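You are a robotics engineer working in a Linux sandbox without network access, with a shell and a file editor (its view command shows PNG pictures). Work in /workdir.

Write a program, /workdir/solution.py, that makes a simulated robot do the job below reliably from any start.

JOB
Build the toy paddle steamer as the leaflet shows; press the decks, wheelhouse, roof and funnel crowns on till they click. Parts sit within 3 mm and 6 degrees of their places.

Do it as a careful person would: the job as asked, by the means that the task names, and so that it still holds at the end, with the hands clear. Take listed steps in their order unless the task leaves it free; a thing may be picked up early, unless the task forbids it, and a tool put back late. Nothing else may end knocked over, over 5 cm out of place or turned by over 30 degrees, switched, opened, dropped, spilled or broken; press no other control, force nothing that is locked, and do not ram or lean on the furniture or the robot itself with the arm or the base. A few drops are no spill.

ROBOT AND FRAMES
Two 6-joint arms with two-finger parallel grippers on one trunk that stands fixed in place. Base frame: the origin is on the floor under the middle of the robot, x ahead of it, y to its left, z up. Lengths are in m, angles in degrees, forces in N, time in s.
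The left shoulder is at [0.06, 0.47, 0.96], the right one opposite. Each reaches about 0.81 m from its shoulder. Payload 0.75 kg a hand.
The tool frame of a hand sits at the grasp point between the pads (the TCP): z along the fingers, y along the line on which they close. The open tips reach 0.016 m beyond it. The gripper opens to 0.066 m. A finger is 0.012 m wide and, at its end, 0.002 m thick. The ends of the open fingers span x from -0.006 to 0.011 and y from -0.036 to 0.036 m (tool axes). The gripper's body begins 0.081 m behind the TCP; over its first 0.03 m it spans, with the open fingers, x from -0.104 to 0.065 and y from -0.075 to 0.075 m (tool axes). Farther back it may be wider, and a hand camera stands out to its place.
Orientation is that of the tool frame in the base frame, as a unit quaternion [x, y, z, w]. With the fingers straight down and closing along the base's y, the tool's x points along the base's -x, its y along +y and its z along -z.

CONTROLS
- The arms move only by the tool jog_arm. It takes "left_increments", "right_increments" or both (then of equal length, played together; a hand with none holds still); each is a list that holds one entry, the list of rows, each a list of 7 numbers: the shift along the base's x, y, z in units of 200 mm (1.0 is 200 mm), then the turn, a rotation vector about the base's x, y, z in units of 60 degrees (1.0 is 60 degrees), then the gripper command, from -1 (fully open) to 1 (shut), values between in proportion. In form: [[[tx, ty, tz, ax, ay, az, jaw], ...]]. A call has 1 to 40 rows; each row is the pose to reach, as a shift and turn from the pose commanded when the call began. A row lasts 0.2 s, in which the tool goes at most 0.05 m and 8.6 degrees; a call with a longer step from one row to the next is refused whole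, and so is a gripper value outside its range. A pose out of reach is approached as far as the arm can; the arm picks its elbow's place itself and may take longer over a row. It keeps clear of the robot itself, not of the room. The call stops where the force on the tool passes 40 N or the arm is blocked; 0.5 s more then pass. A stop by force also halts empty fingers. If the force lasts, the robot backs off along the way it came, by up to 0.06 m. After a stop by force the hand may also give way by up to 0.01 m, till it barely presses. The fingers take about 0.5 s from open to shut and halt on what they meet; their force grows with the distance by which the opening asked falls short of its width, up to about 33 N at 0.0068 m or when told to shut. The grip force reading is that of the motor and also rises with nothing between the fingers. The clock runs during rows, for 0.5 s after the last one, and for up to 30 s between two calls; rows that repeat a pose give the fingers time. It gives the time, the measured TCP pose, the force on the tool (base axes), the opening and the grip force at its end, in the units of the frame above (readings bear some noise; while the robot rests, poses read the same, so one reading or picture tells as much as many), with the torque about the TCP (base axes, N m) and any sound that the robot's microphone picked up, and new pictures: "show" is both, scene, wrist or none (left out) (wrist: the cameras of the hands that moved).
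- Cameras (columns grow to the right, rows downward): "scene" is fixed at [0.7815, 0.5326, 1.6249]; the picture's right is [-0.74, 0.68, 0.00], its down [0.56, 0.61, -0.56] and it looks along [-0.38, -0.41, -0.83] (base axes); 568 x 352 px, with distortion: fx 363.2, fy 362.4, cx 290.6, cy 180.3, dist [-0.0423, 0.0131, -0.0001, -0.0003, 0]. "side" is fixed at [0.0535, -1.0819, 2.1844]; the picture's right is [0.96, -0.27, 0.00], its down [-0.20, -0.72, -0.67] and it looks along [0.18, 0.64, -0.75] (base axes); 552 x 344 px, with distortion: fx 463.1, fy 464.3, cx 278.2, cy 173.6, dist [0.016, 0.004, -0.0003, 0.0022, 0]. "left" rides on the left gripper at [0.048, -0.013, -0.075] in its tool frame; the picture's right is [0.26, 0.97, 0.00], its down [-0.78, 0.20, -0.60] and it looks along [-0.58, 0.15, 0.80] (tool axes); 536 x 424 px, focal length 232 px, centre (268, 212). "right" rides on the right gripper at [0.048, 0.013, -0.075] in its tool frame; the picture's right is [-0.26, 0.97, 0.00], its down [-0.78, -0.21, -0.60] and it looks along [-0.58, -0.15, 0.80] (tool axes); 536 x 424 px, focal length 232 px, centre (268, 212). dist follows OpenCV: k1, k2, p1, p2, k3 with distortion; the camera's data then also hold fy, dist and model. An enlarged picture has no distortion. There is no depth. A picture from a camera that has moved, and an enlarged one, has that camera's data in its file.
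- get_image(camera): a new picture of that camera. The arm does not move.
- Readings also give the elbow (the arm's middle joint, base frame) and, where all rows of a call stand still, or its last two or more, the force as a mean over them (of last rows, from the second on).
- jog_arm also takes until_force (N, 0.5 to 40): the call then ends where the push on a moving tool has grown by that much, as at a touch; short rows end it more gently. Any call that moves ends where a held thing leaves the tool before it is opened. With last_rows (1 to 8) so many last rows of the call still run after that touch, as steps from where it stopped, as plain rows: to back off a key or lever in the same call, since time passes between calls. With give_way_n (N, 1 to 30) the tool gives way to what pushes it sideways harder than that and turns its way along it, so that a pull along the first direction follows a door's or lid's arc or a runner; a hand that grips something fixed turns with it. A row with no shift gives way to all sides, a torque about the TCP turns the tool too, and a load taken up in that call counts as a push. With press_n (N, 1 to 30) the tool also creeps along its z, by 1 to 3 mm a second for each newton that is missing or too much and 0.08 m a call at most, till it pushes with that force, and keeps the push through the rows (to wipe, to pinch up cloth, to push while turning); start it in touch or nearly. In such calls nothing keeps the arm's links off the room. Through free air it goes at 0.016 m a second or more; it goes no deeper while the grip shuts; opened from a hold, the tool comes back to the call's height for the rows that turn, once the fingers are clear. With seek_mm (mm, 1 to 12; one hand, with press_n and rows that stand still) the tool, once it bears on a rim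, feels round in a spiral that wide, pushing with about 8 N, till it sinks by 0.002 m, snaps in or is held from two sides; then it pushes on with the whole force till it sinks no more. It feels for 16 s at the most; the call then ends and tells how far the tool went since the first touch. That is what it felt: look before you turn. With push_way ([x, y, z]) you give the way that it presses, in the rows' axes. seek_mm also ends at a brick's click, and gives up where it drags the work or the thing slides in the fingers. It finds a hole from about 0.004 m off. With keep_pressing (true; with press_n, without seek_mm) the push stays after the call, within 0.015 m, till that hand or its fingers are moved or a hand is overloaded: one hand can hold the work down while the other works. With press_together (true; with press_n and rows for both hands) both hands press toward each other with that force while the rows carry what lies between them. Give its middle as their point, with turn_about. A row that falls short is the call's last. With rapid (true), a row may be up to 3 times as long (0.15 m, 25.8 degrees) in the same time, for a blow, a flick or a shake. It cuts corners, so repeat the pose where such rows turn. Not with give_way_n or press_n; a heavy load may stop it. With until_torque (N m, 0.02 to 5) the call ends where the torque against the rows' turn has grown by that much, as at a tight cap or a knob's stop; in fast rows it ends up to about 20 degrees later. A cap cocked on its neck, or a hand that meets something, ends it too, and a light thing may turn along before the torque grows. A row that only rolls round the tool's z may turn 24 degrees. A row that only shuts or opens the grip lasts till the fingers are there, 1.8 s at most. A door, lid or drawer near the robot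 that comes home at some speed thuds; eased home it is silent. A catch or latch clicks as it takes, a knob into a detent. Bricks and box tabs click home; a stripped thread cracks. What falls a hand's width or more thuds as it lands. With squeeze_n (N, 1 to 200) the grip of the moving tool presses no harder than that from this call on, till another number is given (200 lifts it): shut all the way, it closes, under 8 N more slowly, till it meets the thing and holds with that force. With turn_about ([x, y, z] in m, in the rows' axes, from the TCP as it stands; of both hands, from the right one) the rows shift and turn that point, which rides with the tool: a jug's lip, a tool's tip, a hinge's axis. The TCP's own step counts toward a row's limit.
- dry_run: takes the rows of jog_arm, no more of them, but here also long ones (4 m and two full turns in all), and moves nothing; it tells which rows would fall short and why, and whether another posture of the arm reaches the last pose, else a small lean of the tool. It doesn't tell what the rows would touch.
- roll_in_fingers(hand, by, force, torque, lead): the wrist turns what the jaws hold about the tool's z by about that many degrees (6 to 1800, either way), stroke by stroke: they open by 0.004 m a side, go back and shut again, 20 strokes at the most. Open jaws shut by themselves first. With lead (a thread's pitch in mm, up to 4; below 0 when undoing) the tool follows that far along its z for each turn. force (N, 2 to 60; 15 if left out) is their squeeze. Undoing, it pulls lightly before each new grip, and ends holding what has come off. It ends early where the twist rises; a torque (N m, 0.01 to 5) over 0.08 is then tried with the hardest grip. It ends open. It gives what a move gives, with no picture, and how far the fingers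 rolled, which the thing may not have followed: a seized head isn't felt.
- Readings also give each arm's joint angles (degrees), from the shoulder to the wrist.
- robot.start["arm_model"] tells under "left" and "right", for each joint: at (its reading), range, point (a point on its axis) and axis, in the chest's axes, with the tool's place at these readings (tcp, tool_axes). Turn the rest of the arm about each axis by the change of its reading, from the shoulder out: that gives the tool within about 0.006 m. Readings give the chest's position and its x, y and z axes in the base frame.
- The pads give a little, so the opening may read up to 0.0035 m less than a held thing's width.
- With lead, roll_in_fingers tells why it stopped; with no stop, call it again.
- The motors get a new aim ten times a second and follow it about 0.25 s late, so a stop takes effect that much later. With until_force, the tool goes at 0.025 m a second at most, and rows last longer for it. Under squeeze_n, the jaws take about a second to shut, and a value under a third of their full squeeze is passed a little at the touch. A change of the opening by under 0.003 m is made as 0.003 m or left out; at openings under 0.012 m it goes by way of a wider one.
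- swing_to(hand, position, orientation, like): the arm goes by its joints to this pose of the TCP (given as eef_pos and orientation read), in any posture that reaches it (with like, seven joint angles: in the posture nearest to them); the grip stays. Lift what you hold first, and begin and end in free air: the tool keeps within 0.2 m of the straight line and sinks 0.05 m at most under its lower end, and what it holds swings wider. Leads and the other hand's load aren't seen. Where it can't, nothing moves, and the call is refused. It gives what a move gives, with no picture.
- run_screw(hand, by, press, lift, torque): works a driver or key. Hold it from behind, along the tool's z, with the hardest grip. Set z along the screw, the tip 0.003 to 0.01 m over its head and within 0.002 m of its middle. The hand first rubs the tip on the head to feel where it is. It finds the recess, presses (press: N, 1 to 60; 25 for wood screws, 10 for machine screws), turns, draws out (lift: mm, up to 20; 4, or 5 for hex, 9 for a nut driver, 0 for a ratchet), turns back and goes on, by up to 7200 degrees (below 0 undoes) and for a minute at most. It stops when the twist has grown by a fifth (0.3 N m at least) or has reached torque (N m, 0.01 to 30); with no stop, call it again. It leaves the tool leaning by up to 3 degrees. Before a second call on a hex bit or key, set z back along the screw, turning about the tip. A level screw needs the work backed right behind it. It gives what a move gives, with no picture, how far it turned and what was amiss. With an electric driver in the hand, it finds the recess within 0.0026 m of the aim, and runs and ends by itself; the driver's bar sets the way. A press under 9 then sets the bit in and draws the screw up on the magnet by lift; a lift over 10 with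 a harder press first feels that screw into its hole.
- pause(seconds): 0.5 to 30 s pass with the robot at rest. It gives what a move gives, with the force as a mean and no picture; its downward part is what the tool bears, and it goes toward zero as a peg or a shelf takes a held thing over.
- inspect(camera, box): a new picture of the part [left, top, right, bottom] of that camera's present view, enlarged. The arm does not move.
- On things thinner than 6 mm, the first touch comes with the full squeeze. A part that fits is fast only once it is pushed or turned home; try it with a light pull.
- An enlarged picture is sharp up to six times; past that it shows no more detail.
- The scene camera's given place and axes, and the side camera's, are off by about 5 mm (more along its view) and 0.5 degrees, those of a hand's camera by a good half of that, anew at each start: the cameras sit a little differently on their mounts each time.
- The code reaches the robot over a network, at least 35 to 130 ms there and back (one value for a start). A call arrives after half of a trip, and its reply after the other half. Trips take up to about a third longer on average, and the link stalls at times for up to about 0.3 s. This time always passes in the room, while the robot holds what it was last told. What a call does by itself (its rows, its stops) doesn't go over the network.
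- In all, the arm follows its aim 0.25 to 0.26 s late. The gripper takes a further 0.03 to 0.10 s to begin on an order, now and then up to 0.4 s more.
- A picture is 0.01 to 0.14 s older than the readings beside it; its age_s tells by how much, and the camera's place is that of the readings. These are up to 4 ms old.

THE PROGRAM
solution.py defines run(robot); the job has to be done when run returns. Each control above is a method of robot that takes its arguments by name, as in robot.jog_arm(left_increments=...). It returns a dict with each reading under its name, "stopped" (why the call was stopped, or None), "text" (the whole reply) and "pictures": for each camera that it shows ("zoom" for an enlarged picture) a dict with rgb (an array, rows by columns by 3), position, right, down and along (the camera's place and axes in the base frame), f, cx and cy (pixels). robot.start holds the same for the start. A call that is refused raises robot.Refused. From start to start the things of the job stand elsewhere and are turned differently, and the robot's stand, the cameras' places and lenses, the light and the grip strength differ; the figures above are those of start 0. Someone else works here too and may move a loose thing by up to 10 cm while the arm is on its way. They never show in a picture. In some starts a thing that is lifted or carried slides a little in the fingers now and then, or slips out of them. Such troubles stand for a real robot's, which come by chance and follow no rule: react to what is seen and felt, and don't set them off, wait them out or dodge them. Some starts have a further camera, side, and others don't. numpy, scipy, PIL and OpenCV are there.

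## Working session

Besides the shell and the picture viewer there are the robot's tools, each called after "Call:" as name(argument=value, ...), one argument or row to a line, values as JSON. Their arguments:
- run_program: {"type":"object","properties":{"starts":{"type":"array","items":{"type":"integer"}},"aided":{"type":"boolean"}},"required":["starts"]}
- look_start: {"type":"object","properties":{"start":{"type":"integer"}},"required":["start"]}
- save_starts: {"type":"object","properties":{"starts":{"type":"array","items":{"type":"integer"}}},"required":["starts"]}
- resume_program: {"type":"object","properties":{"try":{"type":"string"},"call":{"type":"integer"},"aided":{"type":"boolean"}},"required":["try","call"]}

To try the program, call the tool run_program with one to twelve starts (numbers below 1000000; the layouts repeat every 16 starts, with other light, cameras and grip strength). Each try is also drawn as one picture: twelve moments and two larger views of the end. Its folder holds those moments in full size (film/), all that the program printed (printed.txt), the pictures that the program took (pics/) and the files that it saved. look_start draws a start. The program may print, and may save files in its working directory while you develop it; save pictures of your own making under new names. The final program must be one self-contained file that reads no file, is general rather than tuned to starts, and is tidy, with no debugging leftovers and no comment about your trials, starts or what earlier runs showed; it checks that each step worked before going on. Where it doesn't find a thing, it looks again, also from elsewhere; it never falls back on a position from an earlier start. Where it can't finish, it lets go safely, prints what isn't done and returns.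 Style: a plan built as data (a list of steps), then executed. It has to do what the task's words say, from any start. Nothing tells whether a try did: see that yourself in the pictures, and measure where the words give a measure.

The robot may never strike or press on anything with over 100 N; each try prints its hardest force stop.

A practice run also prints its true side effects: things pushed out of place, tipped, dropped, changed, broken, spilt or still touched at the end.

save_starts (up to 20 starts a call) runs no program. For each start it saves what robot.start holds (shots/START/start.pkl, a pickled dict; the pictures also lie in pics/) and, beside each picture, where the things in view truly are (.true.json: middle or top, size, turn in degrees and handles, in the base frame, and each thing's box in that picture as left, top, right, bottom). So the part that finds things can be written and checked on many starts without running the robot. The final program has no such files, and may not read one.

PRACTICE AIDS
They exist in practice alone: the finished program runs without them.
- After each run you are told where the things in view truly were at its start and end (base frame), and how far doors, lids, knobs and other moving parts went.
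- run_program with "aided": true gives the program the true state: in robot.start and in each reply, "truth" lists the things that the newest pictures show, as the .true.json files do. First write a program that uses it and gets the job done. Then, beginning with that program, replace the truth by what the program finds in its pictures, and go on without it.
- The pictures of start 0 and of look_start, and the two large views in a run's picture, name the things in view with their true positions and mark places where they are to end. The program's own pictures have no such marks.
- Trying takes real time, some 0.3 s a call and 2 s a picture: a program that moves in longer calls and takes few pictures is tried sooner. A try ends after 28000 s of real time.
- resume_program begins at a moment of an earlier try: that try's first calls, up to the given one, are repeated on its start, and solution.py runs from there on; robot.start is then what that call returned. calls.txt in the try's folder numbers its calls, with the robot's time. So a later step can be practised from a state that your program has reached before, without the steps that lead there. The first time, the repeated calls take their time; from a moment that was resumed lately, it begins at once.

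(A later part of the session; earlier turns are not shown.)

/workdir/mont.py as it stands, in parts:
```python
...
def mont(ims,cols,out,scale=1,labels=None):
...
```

```bash
cd /workdir && ls runs shots v && cat mont.py lst.py && cat shots/7/pics/*scene.true.json | head -80
```

```text
runs:
002_start7
003_start7
004_start7
006_start7
007_start7
008_start7
009_start7
010_start7
011_start7
012_start7
013_start7
014_start7
015_start4
016_start0
016_start1
016_start2
016_start3
016_start4
016_start5
016_start6
016_start7

shots:
0
1
10
11
12
13
14
15
16
17
2
20
25
26
3
30
36
4
41
5
6
7
8
9

v:
a.png
b.png
import sys,cv2,numpy as np
def mont(ims,cols,out,scale=1,labels=None):
    ims=[cv2.imread(i) if isinstance(i,str) else i for i in ims]
    if scale!=1: ims=[cv2.resize(i,None,fx=scale,fy=scale,interpolation=cv2.INTER_AREA if scale<1 else cv2.INTER_CUBIC) for i in ims]
    h=max(i.shape[0] for i in ims);w=max(i.shape[1] for i in ims)
    rows=(len(ims)+cols-1)//cols
    M=np.zeros((rows*h,cols*w,3),np.uint8)
    for k,i in enumerate(ims):
        if i.ndim==2: i=cv2.cvtColor(i,cv2.COLOR_GRAY2BGR)
        M[k//cols*h:k//cols*h+i.shape[0],k%cols*w:k%cols*w+i.shape[1]]=i
        if labels: cv2.putText(M,str(labels[k]),(k%cols*w+3,k//cols*h+14),0,0.5,(0,255,255),1,cv2.LINE_AA)
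    cv2.imwrite(out,M)
if __name__=='__main__':
    mont(sys.argv[4:],int(sys.argv[2]),sys.argv[1],float(sys.argv[3]),[a.split('/')[-1][:-4] for a in sys.argv[4:]])
import json,glob,sys,collections
for s in ([int(a) for a in sys.argv[1:]] or range(16)):
    seen={}
    for f in glob.glob(f'shots/{s}/pics/*.true.json'):
        j=json.load(open(f))
        for t in j['things']:
            seen[(t['name'],tuple(t['centre']))]=t
        ex=[k for k in j if k not in('time_s','things')]
        if ex: print(ex)
    print('---',s,len(seen))
    for k,t in sorted(seen.items()):
        print('  ',t['name'],t['centre'],t['size'],t['yaw'],t['tilt'],t['foot_top_z'],{a:b for a,b in t.items() if a not in('name','centre','size','yaw','tilt','foot_top_z','box')} or '')
{"time_s": 0.0, "things": [{"name": "boat hull", "centre": [0.467, 0.041, 0.758], "size": [0.28, 0.072, 0.048], "yaw": -91.0, "tilt": 0, "foot_top_z": [0.734, 0.782], "box": [260, 131, 328, 206]}, {"name": "ballast bar", "centre": [0.54, 0.149, 0.741], "size": [0.056, 0.018, 0.014], "yaw": 88.0, "tilt": 0, "foot_top_z": [0.734, 0.748], "box": [243, 176, 262, 197]}, {"name": "clockwork motor", "centre": [0.31, 0.111, 0.744], "size": [0.044, 0.022, 0.02], "yaw": -151.0, "tilt": 0, "foot_top_z": [0.734, 0.754], "box": [343, 197, 364, 211]}, {"name": "paddle wheel", "centre": [0.37, -0.023, 0.758], "size": [0.047, 0.047, 0.07], "yaw": -74.0, "tilt": 90, "foot_top_z": [0.734, 0.781], "box": [333, 147, 363, 169]}, {"name": "deck pillar", "centre": [0.421, 0.4, 0.754], "size": [0.012, 0.012, 0.04], "yaw": -17.0, "tilt": 0, "foot_top_z": [0.734, 0.774], "box": [242, 276, 249, 291]}, {"name": "deck pillar", "centre": [0.395, 0.156, 0.754], "size": [0.012, 0.012, 0.04], "yaw": -79.0, "tilt": 0, "foot_top_z": [0.734, 0.774], "box":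 [307, 195, 313, 210]}, {"name": "deck pillar", "centre": [0.256, 0.369, 0.754], "size": [0.012, 0.012, 0.04], "yaw": 18.0, "tilt": 0, "foot_top_z": [0.734, 0.774], "box": [333, 294, 341, 310]}, {"name": "deck pillar", "centre": [0.554, 0.069, 0.754], "size": [0.012, 0.012, 0.04], "yaw": 136.0, "tilt": 0, "foot_top_z": [0.734, 0.774], "box": [260, 153, 265, 168]}, {"name": "boat funnel", "centre": [0.364, 0.045, 0.756], "size": [0.018, 0.019, 0.044], "yaw": 171.0, "tilt": 0, "foot_top_z": [0.734, 0.778], "box": [336, 165, 346, 185]}, {"name": "boat funnel", "centre": [0.555, 0.006, 0.756], "size": [0.018, 0.019, 0.044], "yaw": 166.0, "tilt": 0, "foot_top_z": [0.734, 0.778], "box": [270, 136, 277, 154]}, {"name": "boat saloon", "centre": [0.442, 0.327, 0.747], "size": [0.076, 0.04, 0.026], "yaw": -88.0, "tilt": 0, "foot_top_z": [0.734, 0.76], "box": [235, 233, 271, 276]}, {"name": "boat mast", "centre": [0.372, 0.383, 0.785], "size": [0.012, 0.012, 0.094], "yaw": -90.0, "tilt": 0, "foot_top_z": [0.738, 0.832], "box": [270, 257, 277, 289]}, {"name": "boat flag", "centre": [0.294, 0.368, 0.743], "size": [0.038, 0.012, 0.018], "yaw": 72.0, "tilt": 0, "foot_top_z": [0.734, 0.752], "box": [308, 291, 323, 308]}, {"name": "life ring", "centre": [0.373, 0.253, 0.763], "size": [0.025, 0.026, 0.008], "yaw": -90.0, "tilt": 0, "foot_top_z": [0.759, 0.767], "box": [295, 228, 308, 239]}, {"name": "main deck", "centre": [0.514, 0.385, 0.743], "size": [0.168, 0.058, 0.017], "yaw": 98.0, "tilt": 0, "foot_top_z": [0.734, 0.751], "box": [177, 230, 237, 305]}, {"name": "funnel crown", "centre": [0.553, -0.429, 0.741], "size": [0.025, 0.026, 0.013], "yaw": -112.0, "tilt": 0, "foot_top_z": [0.734, 0.747]}]}
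```

Call:
run_program(
  starts=[8,9,10,11,12,13,14,15],
  aided=true,
)

```text
start 8: the program ran to its end; ended at 27 s after 61 calls; force stops 0; side effects: none; picture: runs/017_start8/film.png
truly, at the start (base frame, m): boat hull middle [0.503, -0.08, 0.766], turned -85.0 degrees; ballast bar middle [0.339, 0.041, 0.749], turned 92.0 degrees; clockwork motor middle [0.365, -0.225, 0.752], turned 170.0 degrees; paddle wheel middle [0.398, -0.07, 0.766], turned -71.0 degrees; deck pillar middle [0.325, 0.316, 0.762], turned 150.0 degrees; deck pillar middle [0.464, 0.113, 0.762], turned -101.0 degrees; deck pillar middle [0.304, 0.096, 0.762], turned 12.0 degrees; deck pillar middle [0.38, 0.074, 0.762], turned 89.0 degrees; boat funnel middle [0.44, -0.378, 0.764], turned -77.0 degrees; boat funnel middle [0.376, -0.166, 0.764], turned 161.0 degrees; boat saloon middle [0.463, 0.282, 0.755], turned 87.0 degrees; boat mast middle [0.406, 0.287, 0.793], turned -90.0 degrees; boat flag middle [0.578, 0.078, 0.751], turned -72.0 degrees; life ring middle [0.407, 0.157, 0.771], turned -90.0 degrees; main deck middle [0.542, 0.22, 0.751], turned -96.0 degrees; funnel crown middle [0.372, -0.34, 0.749], turned 56.0 degrees
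truly, at the end (base frame, m): boat hull middle [0.503, -0.08, 0.766], turned -85.0 degrees; ballast bar middle [0.339, 0.041, 0.749], turned 92.0 degrees; clockwork motor middle [0.365, -0.225, 0.752], turned 170.0 degrees; paddle wheel middle [0.398, -0.07, 0.766], turned -71.0 degrees; deck pillar middle [0.325, 0.316, 0.762], turned 150.0 degrees; deck pillar middle [0.464, 0.113, 0.762], turned -101.0 degrees; deck pillar middle [0.304, 0.096, 0.762], turned 12.0 degrees; deck pillar middle [0.38, 0.074, 0.762], turned 89.0 degrees; boat funnel middle [0.44, -0.378, 0.764], turned -77.0 degrees; boat funnel middle [0.376, -0.166, 0.764], turned 161.0 degrees; boat saloon middle [0.463, 0.282, 0.755], turned 87.0 degrees; boat mast middle [0.406, 0.287, 0.793], turned -90.0 degrees; boat flag middle [0.578, 0.078, 0.751], turned -72.0 degrees; life ring middle [0.407, 0.157, 0.771], turned -90.0 degrees; main deck middle [0.542, 0.22, 0.751], turned -96.0 degrees; funnel crown middle [0.372, -0.34, 0.749], turned 56.0 degrees

start 9: the program ran to its end; ended at 30 s after 61 calls; force stops 0; side effects: none; picture: runs/017_start9/film.png
truly, at the start (base frame, m): boat hull middle [0.526, 0.036, 0.758], turned -85.0 degrees; ballast bar middle [0.32, 0.118, 0.741], turned -167.0 degrees; clockwork motor middle [0.425, 0.035, 0.744], turned -54.0 degrees; paddle wheel middle [0.429, -0.058, 0.758], turned -87.0 degrees; deck pillar middle [0.37, 0.358, 0.754], turned -51.0 degrees; deck pillar middle [0.277, 0.079, 0.754], turned 103.0 degrees; deck pillar middle [0.261, 0.11, 0.754], turned -58.0 degrees; deck pillar middle [0.275, 0.393, 0.754], turned 82.0 degrees; boat funnel middle [0.63, -0.341, 0.756], turned 44.0 degrees; boat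 funnel middle [0.343, -0.057, 0.756], turned -31.0 degrees; boat saloon middle [0.389, 0.301, 0.747], turned -76.0 degrees; boat mast middle [0.302, 0.354, 0.785], turned -73.0 degrees; boat flag middle [0.412, 0.324, 0.739], turned -52.0 degrees; life ring middle [0.339, 0.229, 0.763], turned -73.0 degrees; main deck middle [0.462, 0.335, 0.743], turned 115.0 degrees; funnel crown middle [0.42, -0.243, 0.741], turned 66.0 degrees
truly, at the end (base frame, m): boat hull middle [0.526, 0.036, 0.758], turned -85.0 degrees; ballast bar middle [0.32, 0.118, 0.741], turned -167.0 degrees; clockwork motor middle [0.425, 0.035, 0.744], turned -54.0 degrees; paddle wheel middle [0.429, -0.058, 0.758], turned -87.0 degrees; deck pillar middle [0.37, 0.358, 0.754], turned -51.0 degrees; deck pillar middle [0.277, 0.079, 0.754], turned 103.0 degrees; deck pillar middle [0.261, 0.11, 0.754], turned -58.0 degrees; deck pillar middle [0.275, 0.393, 0.754], turned 82.0 degrees; boat funnel middle [0.63, -0.341, 0.756], turned 44.0 degrees; boat funnel middle [0.343, -0.057, 0.756], turned -31.0 degrees; boat saloon middle [0.389, 0.301, 0.747], turned -76.0 degrees; boat mast middle [0.302, 0.354, 0.785], turned -73.0 degrees; boat flag middle [0.412, 0.324, 0.739], turned -52.0 degrees; life ring middle [0.339, 0.229, 0.763], turned -73.0 degrees; main deck middle [0.462, 0.335, 0.743], turned 115.0 degrees; funnel crown middle [0.42, -0.243, 0.741], turned 66.0 degrees

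start 10: the program ran to its end; ended at 29 s after 61 calls; force stops 0; side effects: none; picture: runs/017_start10/film.png
truly, at the start (base frame, m): boat hull middle [0.587, -0.136, 0.762], turned -79.0 degrees; ballast bar middle [0.475, -0.046, 0.745], turned -166.0 degrees; clockwork motor middle [0.407, -0.111, 0.748], turned 47.0 degrees; paddle wheel middle [0.455, -0.178, 0.762], turned -93.0 degrees; deck pillar middle [0.427, 0.259, 0.758], turned 56.0 degrees; deck pillar middle [0.438, 0.014, 0.758], turned -2.0 degrees; deck pillar middle [0.531, 0.044, 0.758], turned -171.0 degrees; deck pillar middle [0.421, -0.036, 0.758], turned 102.0 degrees; boat funnel middle [0.533, -0.36, 0.76], turned -170.0 degrees; boat funnel middle [0.459, -0.345, 0.76], turned -142.0 degrees; boat saloon middle [0.541, 0.105, 0.751], turned -96.0 degrees; boat mast middle [0.483, 0.177, 0.789], turned -105.0 degrees; boat flag middle [0.444, 0.17, 0.765], turned -141.0 degrees; life ring middle [0.45, 0.051, 0.767], turned -105.0 degrees; main deck middle [0.638, 0.144, 0.747], turned -93.0 degrees; funnel crown middle [0.439, -0.43, 0.745], turned 11.0 degrees
truly, at the end (base frame, m): boat hull middle [0.587, -0.136, 0.762], turned -79.0 degrees; ballast bar middle [0.475, -0.046, 0.745], turned -166.0 degrees; clockwork motor middle [0.407, -0.111, 0.748], turned 47.0 degrees; paddle wheel middle [0.455, -0.178, 0.762], turned -93.0 degrees; deck pillar middle [0.427, 0.259, 0.758], turned 56.0 degrees; deck pillar middle [0.438, 0.014, 0.758], turned -2.0 degrees; deck pillar middle [0.531, 0.044, 0.758], turned -171.0 degrees; deck pillar middle [0.421, -0.036, 0.758], turned 102.0 degrees; boat funnel middle [0.533, -0.36, 0.76], turned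 -170.0 degrees; boat funnel middle [0.459, -0.345, 0.76], turned -142.0 degrees; boat saloon middle [0.541, 0.105, 0.751], turned -96.0 degrees; boat mast middle [0.483, 0.177, 0.789], turned -105.0 degrees; boat flag middle [0.444, 0.17, 0.765], turned -141.0 degrees; life ring middle [0.45, 0.051, 0.767], turned -105.0 degrees; main deck middle [0.638, 0.144, 0.747], turned -93.0 degrees; funnel crown middle [0.439, -0.43, 0.745], turned 11.0 degrees

start 11: the program ran to its end; ended at 29 s after 61 calls; force stops 0; side effects: none; picture: runs/017_start11/film.png
truly, at the start (base frame, m): boat hull middle [0.573, -0.141, 0.762], turned -91.0 degrees; ballast bar middle [0.358, 0.297, 0.745], turned 97.0 degrees; clockwork motor middle [0.572, 0.111, 0.748], turned -113.0 degrees; paddle wheel middle [0.452, -0.108, 0.761], turned -75.0 degrees; deck pillar middle [0.574, 0.362, 0.758], turned -39.0 degrees; deck pillar middle [0.361, 0.063, 0.758], turned -161.0 degrees; deck pillar middle [0.486, 0.014, 0.758], turned 179.0 degrees; deck pillar middle [0.477, 0.115, 0.758], turned -115.0 degrees; boat funnel middle [0.386, -0.234, 0.76], turned -21.0 degrees; boat funnel middle [0.471, -0.193, 0.76], turned 172.0 degrees; boat saloon middle [0.527, 0.274, 0.751], turned -99.0 degrees; boat mast middle [0.459, 0.306, 0.789], turned -93.0 degrees; boat flag middle [0.413, 0.393, 0.747], turned 163.0 degrees; life ring middle [0.452, 0.177, 0.767], turned -93.0 degrees; main deck middle [0.606, 0.254, 0.746], turned -89.0 degrees; funnel crown middle [0.361, -0.18, 0.744], turned 124.0 degrees
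truly, at the end (base frame, m): boat hull middle [0.573, -0.141, 0.762], turned -91.0 degrees; ballast bar middle [0.358, 0.297, 0.745], turned 97.0 degrees; clockwork motor middle [0.572, 0.111, 0.748], turned -113.0 degrees; paddle wheel middle [0.452, -0.108, 0.761], turned -75.0 degrees; deck pillar middle [0.574, 0.362, 0.758], turned -39.0 degrees; deck pillar middle [0.361, 0.063, 0.758], turned -161.0 degrees; deck pillar middle [0.486, 0.014, 0.758], turned 179.0 degrees; deck pillar middle [0.477, 0.115, 0.758], turned -115.0 degrees; boat funnel middle [0.386, -0.234, 0.76], turned -21.0 degrees; boat funnel middle [0.471, -0.193, 0.76], turned 172.0 degrees; boat saloon middle [0.527, 0.274, 0.751], turned -99.0 degrees; boat mast middle [0.459, 0.306, 0.789], turned -93.0 degrees; boat flag middle [0.413, 0.393, 0.747], turned 163.0 degrees; life ring middle [0.452, 0.177, 0.767], turned -93.0 degrees; main deck middle [0.606, 0.254, 0.746], turned -89.0 degrees; funnel crown middle [0.361, -0.18, 0.744], turned 124.0 degrees

start 12: the program ran to its end; ended at 28 s after 61 calls; force stops 0; side effects: none; picture: runs/017_start12/film.png
truly, at the start (base frame, m): boat hull middle [0.53, 0.02, 0.76], turned -88.0 degrees; ballast bar middle [0.361, 0.063, 0.743], turned -9.0 degrees; clockwork motor middle [0.612, -0.029, 0.746], turned 118.0 degrees; paddle wheel middle [0.425, -0.055, 0.76], turned -101.0 degrees; deck pillar middle [0.395, 0.188, 0.756], turned 163.0 degrees; deck pillar middle [0.469, 0.429, 0.756], turned 79.0 degrees; deck pillar middle [0.332, 0.272, 0.756], turned 97.0 degrees; deck pillar middle [0.3, 0.115, 0.756], turned 150.0 degrees; boat funnel middle [0.405, -0.264, 0.758], turned -115.0 degrees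; boat funnel middle [0.603, -0.393, 0.758], turned -75.0 degrees; boat saloon middle [0.482, 0.357, 0.749], turned -92.0 degrees; boat mast middle [0.413, 0.358, 0.787], turned -87.0 degrees; boat flag middle [0.499, 0.22, 0.745], turned -147.0 degrees; life ring middle [0.42, 0.228, 0.765], turned -87.0 degrees; main deck middle [0.563, 0.294, 0.745], turned -90.0 degrees; funnel crown middle [0.603, -0.152, 0.743], turned 105.0 degrees
truly, at the end (base frame, m): boat hull middle [0.53, 0.02, 0.76], turned -88.0 degrees; ballast bar middle [0.361, 0.063, 0.743], turned -9.0 degrees; clockwork motor middle [0.612, -0.029, 0.746], turned 118.0 degrees; paddle wheel middle [0.425, -0.055, 0.76], turned -101.0 degrees; deck pillar middle [0.395, 0.188, 0.756], turned 163.0 degrees; deck pillar middle [0.469, 0.429, 0.756], turned 79.0 degrees; deck pillar middle [0.332, 0.272, 0.756], turned 97.0 degrees; deck pillar middle [0.3, 0.115, 0.756], turned 150.0 degrees; boat funnel middle [0.405, -0.264, 0.758], turned -115.0 degrees; boat funnel middle [0.603, -0.393, 0.758], turned -75.0 degrees; boat saloon middle [0.482, 0.357, 0.749], turned -92.0 degrees; boat mast middle [0.413, 0.358, 0.787], turned -87.0 degrees; boat flag middle [0.499, 0.22, 0.745], turned -147.0 degrees; life ring middle [0.42, 0.228, 0.765], turned -87.0 degrees; main deck middle [0.563, 0.294, 0.745], turned -90.0 degrees; funnel crown middle [0.603, -0.152, 0.743], turned 105.0 degrees

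start 13: the program ran to its end; ended at 27 s after 61 calls; force stops 0; side effects: none; picture: runs/017_start13/film.png
truly, at the start (base frame, m): boat hull middle [0.501, -0.041, 0.757], turned -95.0 degrees; ballast bar middle [0.349, 0.065, 0.74], turned 177.0 degrees; clockwork motor middle [0.38, -0.008, 0.743], turned -86.0 degrees; paddle wheel middle [0.321, -0.075, 0.757], turned -96.0 degrees; deck pillar middle [0.326, 0.33, 0.753], turned 174.0 degrees; deck pillar middle [0.335, 0.255, 0.753], turned -107.0 degrees; deck pillar middle [0.459, 0.17, 0.753], turned 22.0 degrees; deck pillar middle [0.396, 0.385, 0.753], turned 109.0 degrees; boat funnel middle [0.324, -0.246, 0.755], turned 170.0 degrees; boat funnel middle [0.326, -0.021, 0.755], turned 121.0 degrees; boat saloon middle [0.488, 0.255, 0.746], turned -90.0 degrees; boat mast middle [0.421, 0.298, 0.784], turned -96.0 degrees; boat flag middle [0.3, 0.199, 0.742], turned -106.0 degrees; life ring middle [0.408, 0.168, 0.762], turned -96.0 degrees; main deck middle [0.56, 0.244, 0.742], turned -93.0 degrees; funnel crown middle [0.3, -0.34, 0.74], turned -56.0 degrees
truly, at the end (base frame, m): boat hull middle [0.501, -0.041, 0.757], turned -95.0 degrees; ballast bar middle [0.349, 0.065, 0.74], turned 177.0 degrees; clockwork motor middle [0.38, -0.008, 0.743], turned -86.0 degrees; paddle wheel middle [0.321, -0.075, 0.757], turned -96.0 degrees; deck pillar middle [0.326, 0.33, 0.753], turned 174.0 degrees; deck pillar middle [0.335, 0.255, 0.753], turned -107.0 degrees; deck pillar middle [0.459, 0.17, 0.753], turned 22.0 degrees; deck pillar middle [0.396, 0.385, 0.753], turned 109.0 degrees; boat funnel middle [0.324, -0.246, 0.755], turned 170.0 degrees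; boat funnel middle [0.326, -0.021, 0.755], turned 121.0 degrees; boat saloon middle [0.488, 0.255, 0.746], turned -90.0 degrees; boat mast middle [0.421, 0.298, 0.784], turned -96.0 degrees; boat flag middle [0.3, 0.199, 0.742], turned -106.0 degrees; life ring middle [0.408, 0.168, 0.762], turned -96.0 degrees; main deck middle [0.56, 0.244, 0.742], turned -93.0 degrees; funnel crown middle [0.3, -0.34, 0.74], turned -56.0 degrees

start 14: the program ran to its end; ended at 26 s after 61 calls; force stops 0; side effects: none; picture: runs/017_start14/film.png
truly, at the start (base frame, m): boat hull middle [0.557, -0.167, 0.761], turned 76.0 degrees; ballast bar middle [0.431, -0.21, 0.744], turned 13.0 degrees; clockwork motor middle [0.52, 0.051, 0.747], turned -132.0 degrees; paddle wheel middle [0.392, -0.06, 0.761], turned -99.0 degrees; deck pillar middle [0.354, 0.348, 0.757], turned -90.0 degrees; deck pillar middle [0.434, 0.325, 0.757], turned -137.0 degrees; deck pillar middle [0.474, 0.35, 0.757], turned 89.0 degrees; deck pillar middle [0.376, 0.115, 0.757], turned 4.0 degrees; boat funnel middle [0.491, -0.393, 0.759], turned 72.0 degrees; boat funnel middle [0.338, -0.248, 0.759], turned -46.0 degrees; boat saloon middle [0.379, 0.045, 0.75], turned -146.0 degrees; boat mast middle [0.427, 0.296, 0.788], turned -95.0 degrees; boat flag middle [0.581, 0.286, 0.763], turned -36.0 degrees; life ring middle [0.415, 0.166, 0.766], turned -95.0 degrees; main deck middle [0.583, 0.259, 0.746], turned -94.0 degrees; funnel crown middle [0.353, -0.129, 0.744], turned 123.0 degrees
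truly, at the end (base frame, m): boat hull middle [0.557, -0.167, 0.761], turned 76.0 degrees; ballast bar middle [0.431, -0.21, 0.744], turned 13.0 degrees; clockwork motor middle [0.52, 0.051, 0.747], turned -132.0 degrees; paddle wheel middle [0.392, -0.06, 0.761], turned -99.0 degrees; deck pillar middle [0.354, 0.348, 0.757], turned -90.0 degrees; deck pillar middle [0.434, 0.325, 0.757], turned -137.0 degrees; deck pillar middle [0.474, 0.35, 0.757], turned 89.0 degrees; deck pillar middle [0.376, 0.115, 0.757], turned 4.0 degrees; boat funnel middle [0.491, -0.393, 0.759], turned 72.0 degrees; boat funnel middle [0.338, -0.248, 0.759], turned -46.0 degrees; boat saloon middle [0.379, 0.045, 0.75], turned -146.0 degrees; boat mast middle [0.427, 0.296, 0.788], turned -95.0 degrees; boat flag middle [0.581, 0.286, 0.763], turned -36.0 degrees; life ring middle [0.415, 0.166, 0.766], turned -95.0 degrees; main deck middle [0.583, 0.259, 0.746], turned -94.0 degrees; funnel crown middle [0.353, -0.129, 0.744], turned 123.0 degrees

start 15: the program ran to its end; ended at 27 s after 61 calls; force stops 0; side effects: none; picture: runs/017_start15/film.png
truly, at the start (base frame, m): boat hull middle [0.509, -0.033, 0.772], turned -88.0 degrees; ballast bar middle [0.39, 0.019, 0.755], turned -171.0 degrees; clockwork motor middle [0.33, 0.081, 0.758], turned 86.0 degrees; paddle wheel middle [0.378, -0.057, 0.772], turned -78.0 degrees; deck pillar middle [0.311, 0.212, 0.768], turned 122.0 degrees; deck pillar middle [0.295, 0.159, 0.768], turned 32.0 degrees; deck pillar middle [0.417, 0.117, 0.768], turned -79.0 degrees; deck pillar middle [0.446, -0.011, 0.768], turned -42.0 degrees; boat funnel middle [0.589, -0.117, 0.77], turned -22.0 degrees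; boat funnel middle [0.446, -0.267, 0.77], turned -176.0 degrees; boat saloon middle [0.473, 0.314, 0.761], turned -103.0 degrees; boat mast middle [0.401, 0.3, 0.799], turned -88.0 degrees; boat flag middle [0.481, 0.204, 0.757], turned 174.0 degrees; life ring middle [0.407, 0.17, 0.777], turned -88.0 degrees; main deck middle [0.551, 0.235, 0.757], turned 92.0 degrees; funnel crown middle [0.424, -0.312, 0.755], turned -60.0 degrees
truly, at the end (base frame, m): boat hull middle [0.509, -0.033, 0.772], turned -88.0 degrees; ballast bar middle [0.39, 0.019, 0.755], turned -171.0 degrees; clockwork motor middle [0.33, 0.081, 0.758], turned 86.0 degrees; paddle wheel middle [0.378, -0.057, 0.772], turned -78.0 degrees; deck pillar middle [0.311, 0.212, 0.768], turned 122.0 degrees; deck pillar middle [0.295, 0.159, 0.768], turned 32.0 degrees; deck pillar middle [0.417, 0.117, 0.768], turned -79.0 degrees; deck pillar middle [0.446, -0.011, 0.768], turned -42.0 degrees; boat funnel middle [0.589, -0.117, 0.77], turned -22.0 degrees; boat funnel middle [0.446, -0.267, 0.77], turned -176.0 degrees; boat saloon middle [0.473, 0.314, 0.761], turned -103.0 degrees; boat mast middle [0.401, 0.3, 0.799], turned -88.0 degrees; boat flag middle [0.481, 0.204, 0.757], turned 174.0 degrees; life ring middle [0.407, 0.17, 0.777], turned -88.0 degrees; main deck middle [0.551, 0.235, 0.757], turned 92.0 degrees; funnel crown middle [0.424, -0.312, 0.755], turned -60.0 degrees
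```

```bash
cd /workdir && cat > show.py <<'EOF'
import pickle,sys,cv2,numpy as np
from mont import mont
def load(p): return pickle.load(open(p,'rb'))
if __name__=='__main__':
    st,log=load(sys.argv[1])
    idx=eval(sys.argv[2]); cols=int(sys.argv[3]); sc=float(sys.argv[4])
    mont([log[i]['rgb'][:,:,::-1].copy() for i in idx],cols,'v/a.png',sc,[f"{i} {log[i]['tag']}" for i in idx])
EOF
python3 -c "
from show import *
st,log=load('runs/008_start7/log.pkl')
for i,p in enumerate(log): print(i,p['hand'][0],p['tag'],p['box'],end=' | ')
"; ls runs/003_start7/pics runs/004_start7/pics
```

```text
0 r crown None | 1 r crown [152, 0, 331, 141] | 2 r crown None | 3 r crown [186, 63, 365, 204] | 4 r crown None | 5 r crown [168, 64, 347, 205] | 6 r crown None | 7 r crown [172, 70, 351, 212] | 8 r house None | 9 r house [161, 0, 340, 141] | 10 r house None | 11 r house [189, 72, 367, 213] | 12 r house None | 13 r house [164, 70, 343, 211] | 14 r house None | 15 r house [171, 78, 350, 219] | 16 r upper None | 17 r upper [74, 0, 409, 265] | 18 r upper None | 19 r upper [114, 9, 449, 274] | 20 r upper None | 21 r upper [101, 19, 436, 284] | 22 r upper None | 23 r upper [88, 7, 423, 272] | 24 r upper None | 25 r upper [92, 13, 427, 278] | 26 r roof None | 27 r roof [161, 0, 339, 141] | 28 r roof None | 29 r roof [187, 67, 366, 208] | 30 r roof None | 31 r roof [169, 63, 348, 205] | 32 r roof None | 33 r roof [170, 73, 348, 214] | 34 r wheel None | 35 r wheel [156, 50, 399, 243] | 36 r wheel None | 37 r wheel [146, 72, 390, 265] | 38 r wheel None | 39 r wheel [130, 55, 374, 247] | 40 r wheel None | 41 r wheel [141, 60, 384, 253] | 42 r bow None | 43 r bow [129, 45, 427, 280] | 44 r bow None | 45 r bow [117, 64, 415, 299] | 46 r bow None | 47 r bow [106, 44, 404, 279] | 48 r bow None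 | 49 r bow [110, 47, 408, 283] | 50 r mid None | 51 r mid [126, 61, 424, 296] | 52 r funnel None | 53 r funnel [192, 76, 371, 217] | 54 r funnel None | 55 r funnel [181, 100, 359, 242] | 56 r funnel None | 57 r funnel [165, 80, 344, 221] | 58 l motor None | 59 l motor [198, 0, 376, 141] | 60 l motor None | 61 l motor [188, 73, 367, 215] | 62 l motor None | 63 l motor [172, 65, 351, 206] | 64 l motor None | 65 l motor [167, 74, 346, 215] | 66 l pillar None | 67 l pillar [208, 0, 387, 141] | 68 l pillar None | 69 l pillar [191, 83, 369, 224] | 70 l pillar None | 71 l pillar [172, 72, 350, 214] | 72 l pillar None | 73 l pillar [167, 80, 346, 221] | 74 l stern None | 75 l stern [152, 0, 450, 236] | 76 l stern None | 77 l stern [132, 49, 430, 284] | 78 l stern None | 79 l stern [109, 54, 407, 290] | 80 l stern None | 81 l stern [108, 36, 406, 272] | 82 l stern None | 83 l stern [109, 44, 406, 279] | 84 l mid None | 85 l mid [124, 45, 422, 280] | 86 l mid None | 87 l mid [108, 60, 406, 295] | 88 l mid None | 89 l mid [107, 32, 405, 268] | 90 l mid None | 91 l mid [109, 40, 407, 276] | 92 l ring None | 93 l ring [201, 0, 380, 141] | 94 l ring None | 95 l ring [186, 60, 365, 201] | 96 l ring None | 97 l ring [174, 61, 353, 203] | 98 l ring None | 99 l ring [168, 56, 347, 198] | 100 l ring None | 101 l ring [171, 62, 350, 203] | 102 l saloon None | 103 l saloon [167, 0, 410, 193] | 104 l saloon None | 105 l saloon [154, 28, 397, 221] | 106 l saloon None | 107 l saloon [142, 28, 385, 221] | 108 l saloon None | 109 l saloon [134, 21, 378, 214] | 110 l saloon None | 111 l saloon [137, 26, 380, 219] | 112 l main None | 113 l main [111, 0, 468, 283] | 114 l main None | 115 l main [98, 0, 456, 283] | 116 l main None | 117 l main [84, 0, 441, 283] | 118 l main None | 119 l main [79, 0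, 436, 283] | 120 l main None | 121 l main [80, 0, 438, 283] | 122 l mast None | 123 l mast [157, 0, 425, 212] | 124 l mast None | 125 l mast [139, 38, 407, 250] | 126 l mast None | 127 l mast [132, 31, 400, 243] | 128 l mast None | 129 l mast [124, 40, 392, 252] | 130 l flag None | 131 l flag [208, 0, 361, 121] | 132 l flag None | 133 l flag [197, 57, 350, 179] | 134 l flag None | 135 l flag [188, 57, 341, 178] | 136 l flag None | 137 l flag [182, 53, 335, 175] | 138 l flag None | 139 l flag [183, 58, 336, 179] | runs/003_start7/pics:
000_left.json
000_left.png
000_right.json
000_right.png
000_scene.json
000_scene.png
000_side.json
000_side.png
001_left.json
001_left.png
003_left.json
003_left.png
004_zoom.json
004_zoom.png
005_zoom.json
005_zoom.png
006_zoom.json
006_zoom.png
007_zoom.json
007_zoom.png
008_zoom.json
008_zoom.png
009_zoom.json
009_zoom.png
010_zoom.json
010_zoom.png
011_zoom.json
011_zoom.png
012_zoom.json
012_zoom.png
013_zoom.json
013_zoom.png
014_zoom.json
014_zoom.png
015_zoom.json
015_zoom.png

runs/004_start7/pics:
000_left.json
000_left.png
000_right.json
000_right.png
000_scene.json
000_scene.png
000_side.json
000_side.png
003_left.json
003_left.png
004_zoom.json
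004_zoom.png
005_zoom.json
005_zoom.png
006_zoom.json
006_zoom.png
007_zoom.json
007_zoom.png
008_zoom.json
008_zoom.png
009_zoom.json
009_zoom.png
010_zoom.json
010_zoom.png
011_zoom.json
011_zoom.png
012_zoom.json
012_zoom.png
013_zoom.json
013_zoom.png
014_zoom.json
014_zoom.png
015_zoom.json
015_zoom.png
016_zoom.json
016_zoom.png
017_zoom.json
017_zoom.png
018_zoom.json
018_zoom.png
```

```bash
cd /workdir && python3 show.py runs/008_start7/log.pkl "[43,45,47,49,51,85]" 3 1.2 && cp v/a.png v/b.png && python3 show.py runs/008_start7/log.pkl "[75,77,79,81,83,87]" 3 1.2
```

```text
(no output)
```

View /workdir/v/b.png

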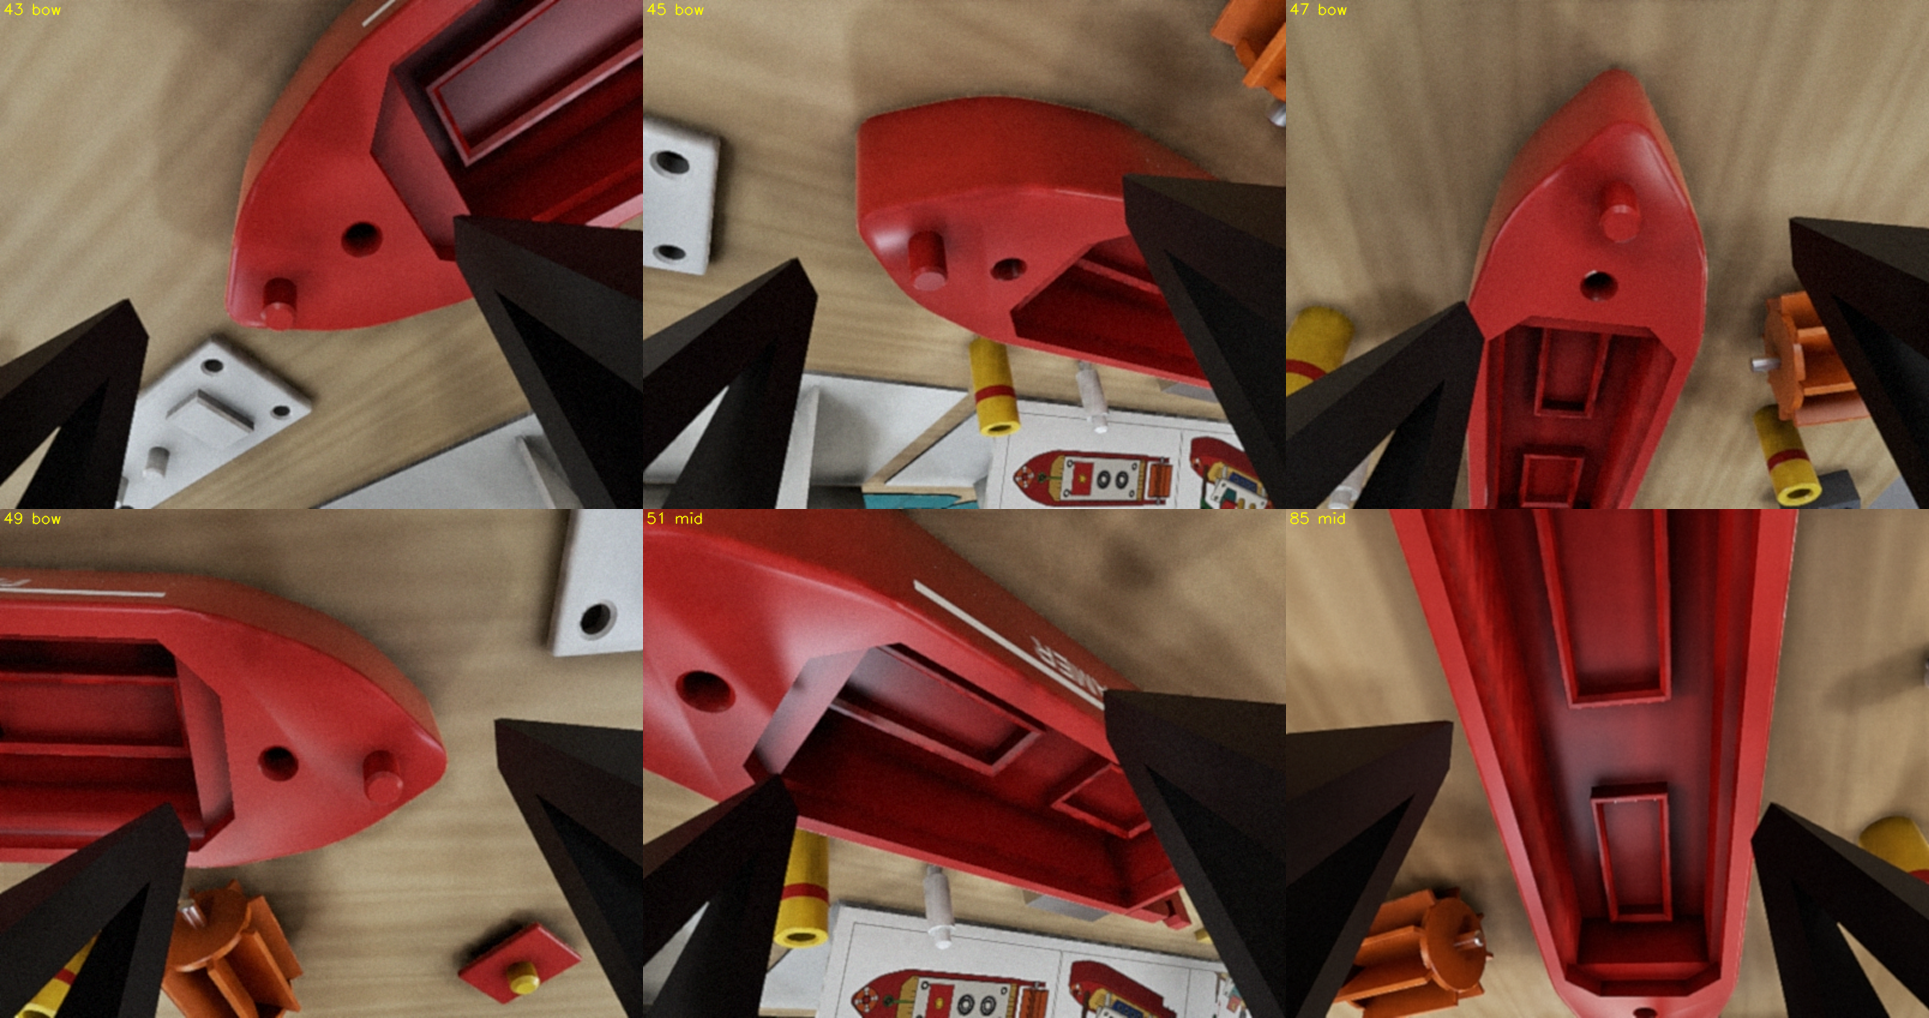

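View /workdir/v/a.png

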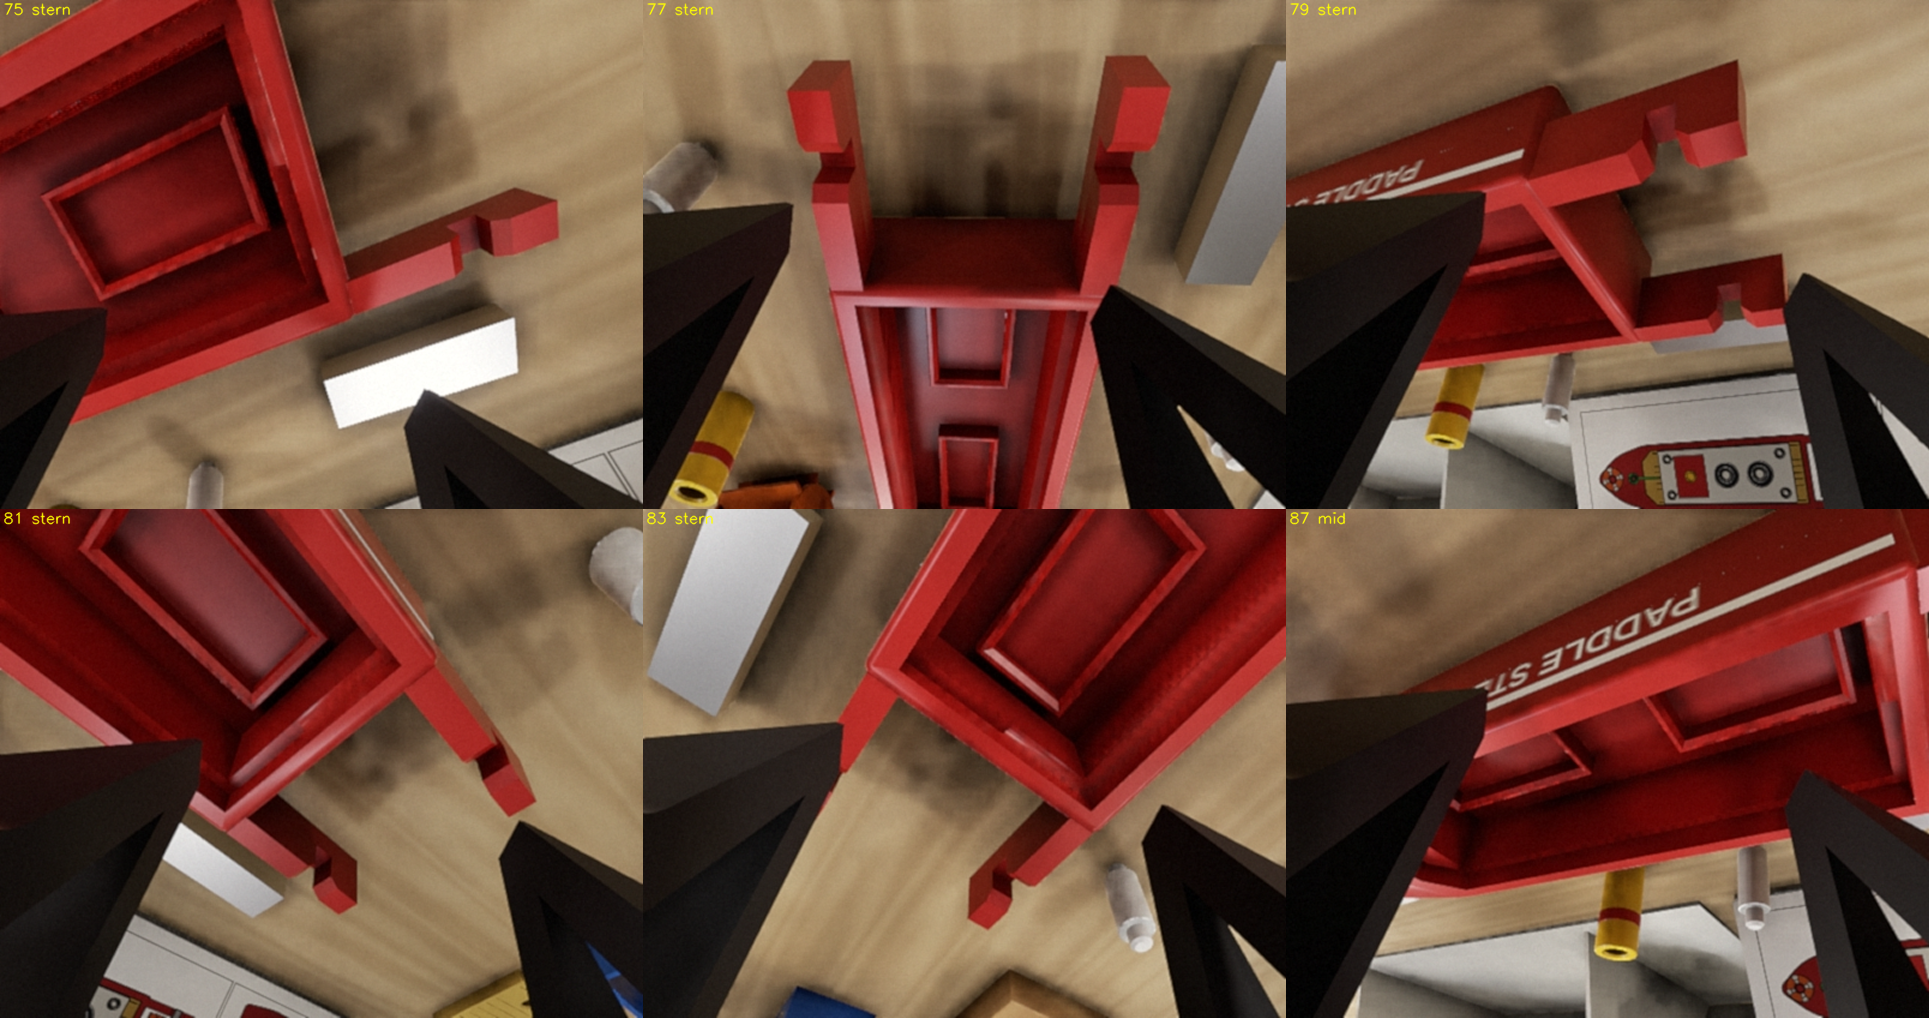

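```bash
cd /workdir && python3 show.py runs/008_start7/log.pkl "[1,3,9,11,13,15,27,29,31,53,55,57]" 4 0.9 && cp v/a.png v/b.png && python3 show.py runs/008_start7/log.pkl "[17,19,21,23,35,37,39,41,59,61,63,65]" 4 0.9 && cp v/a.png v/c.png && python3 show.py runs/008_start7/log.pkl "[67,69,71,93,95,97,103,105,107,113,115,117,123,125,127,131,133,135,137,139]" 5 0.72
```

```text
(no output)
```

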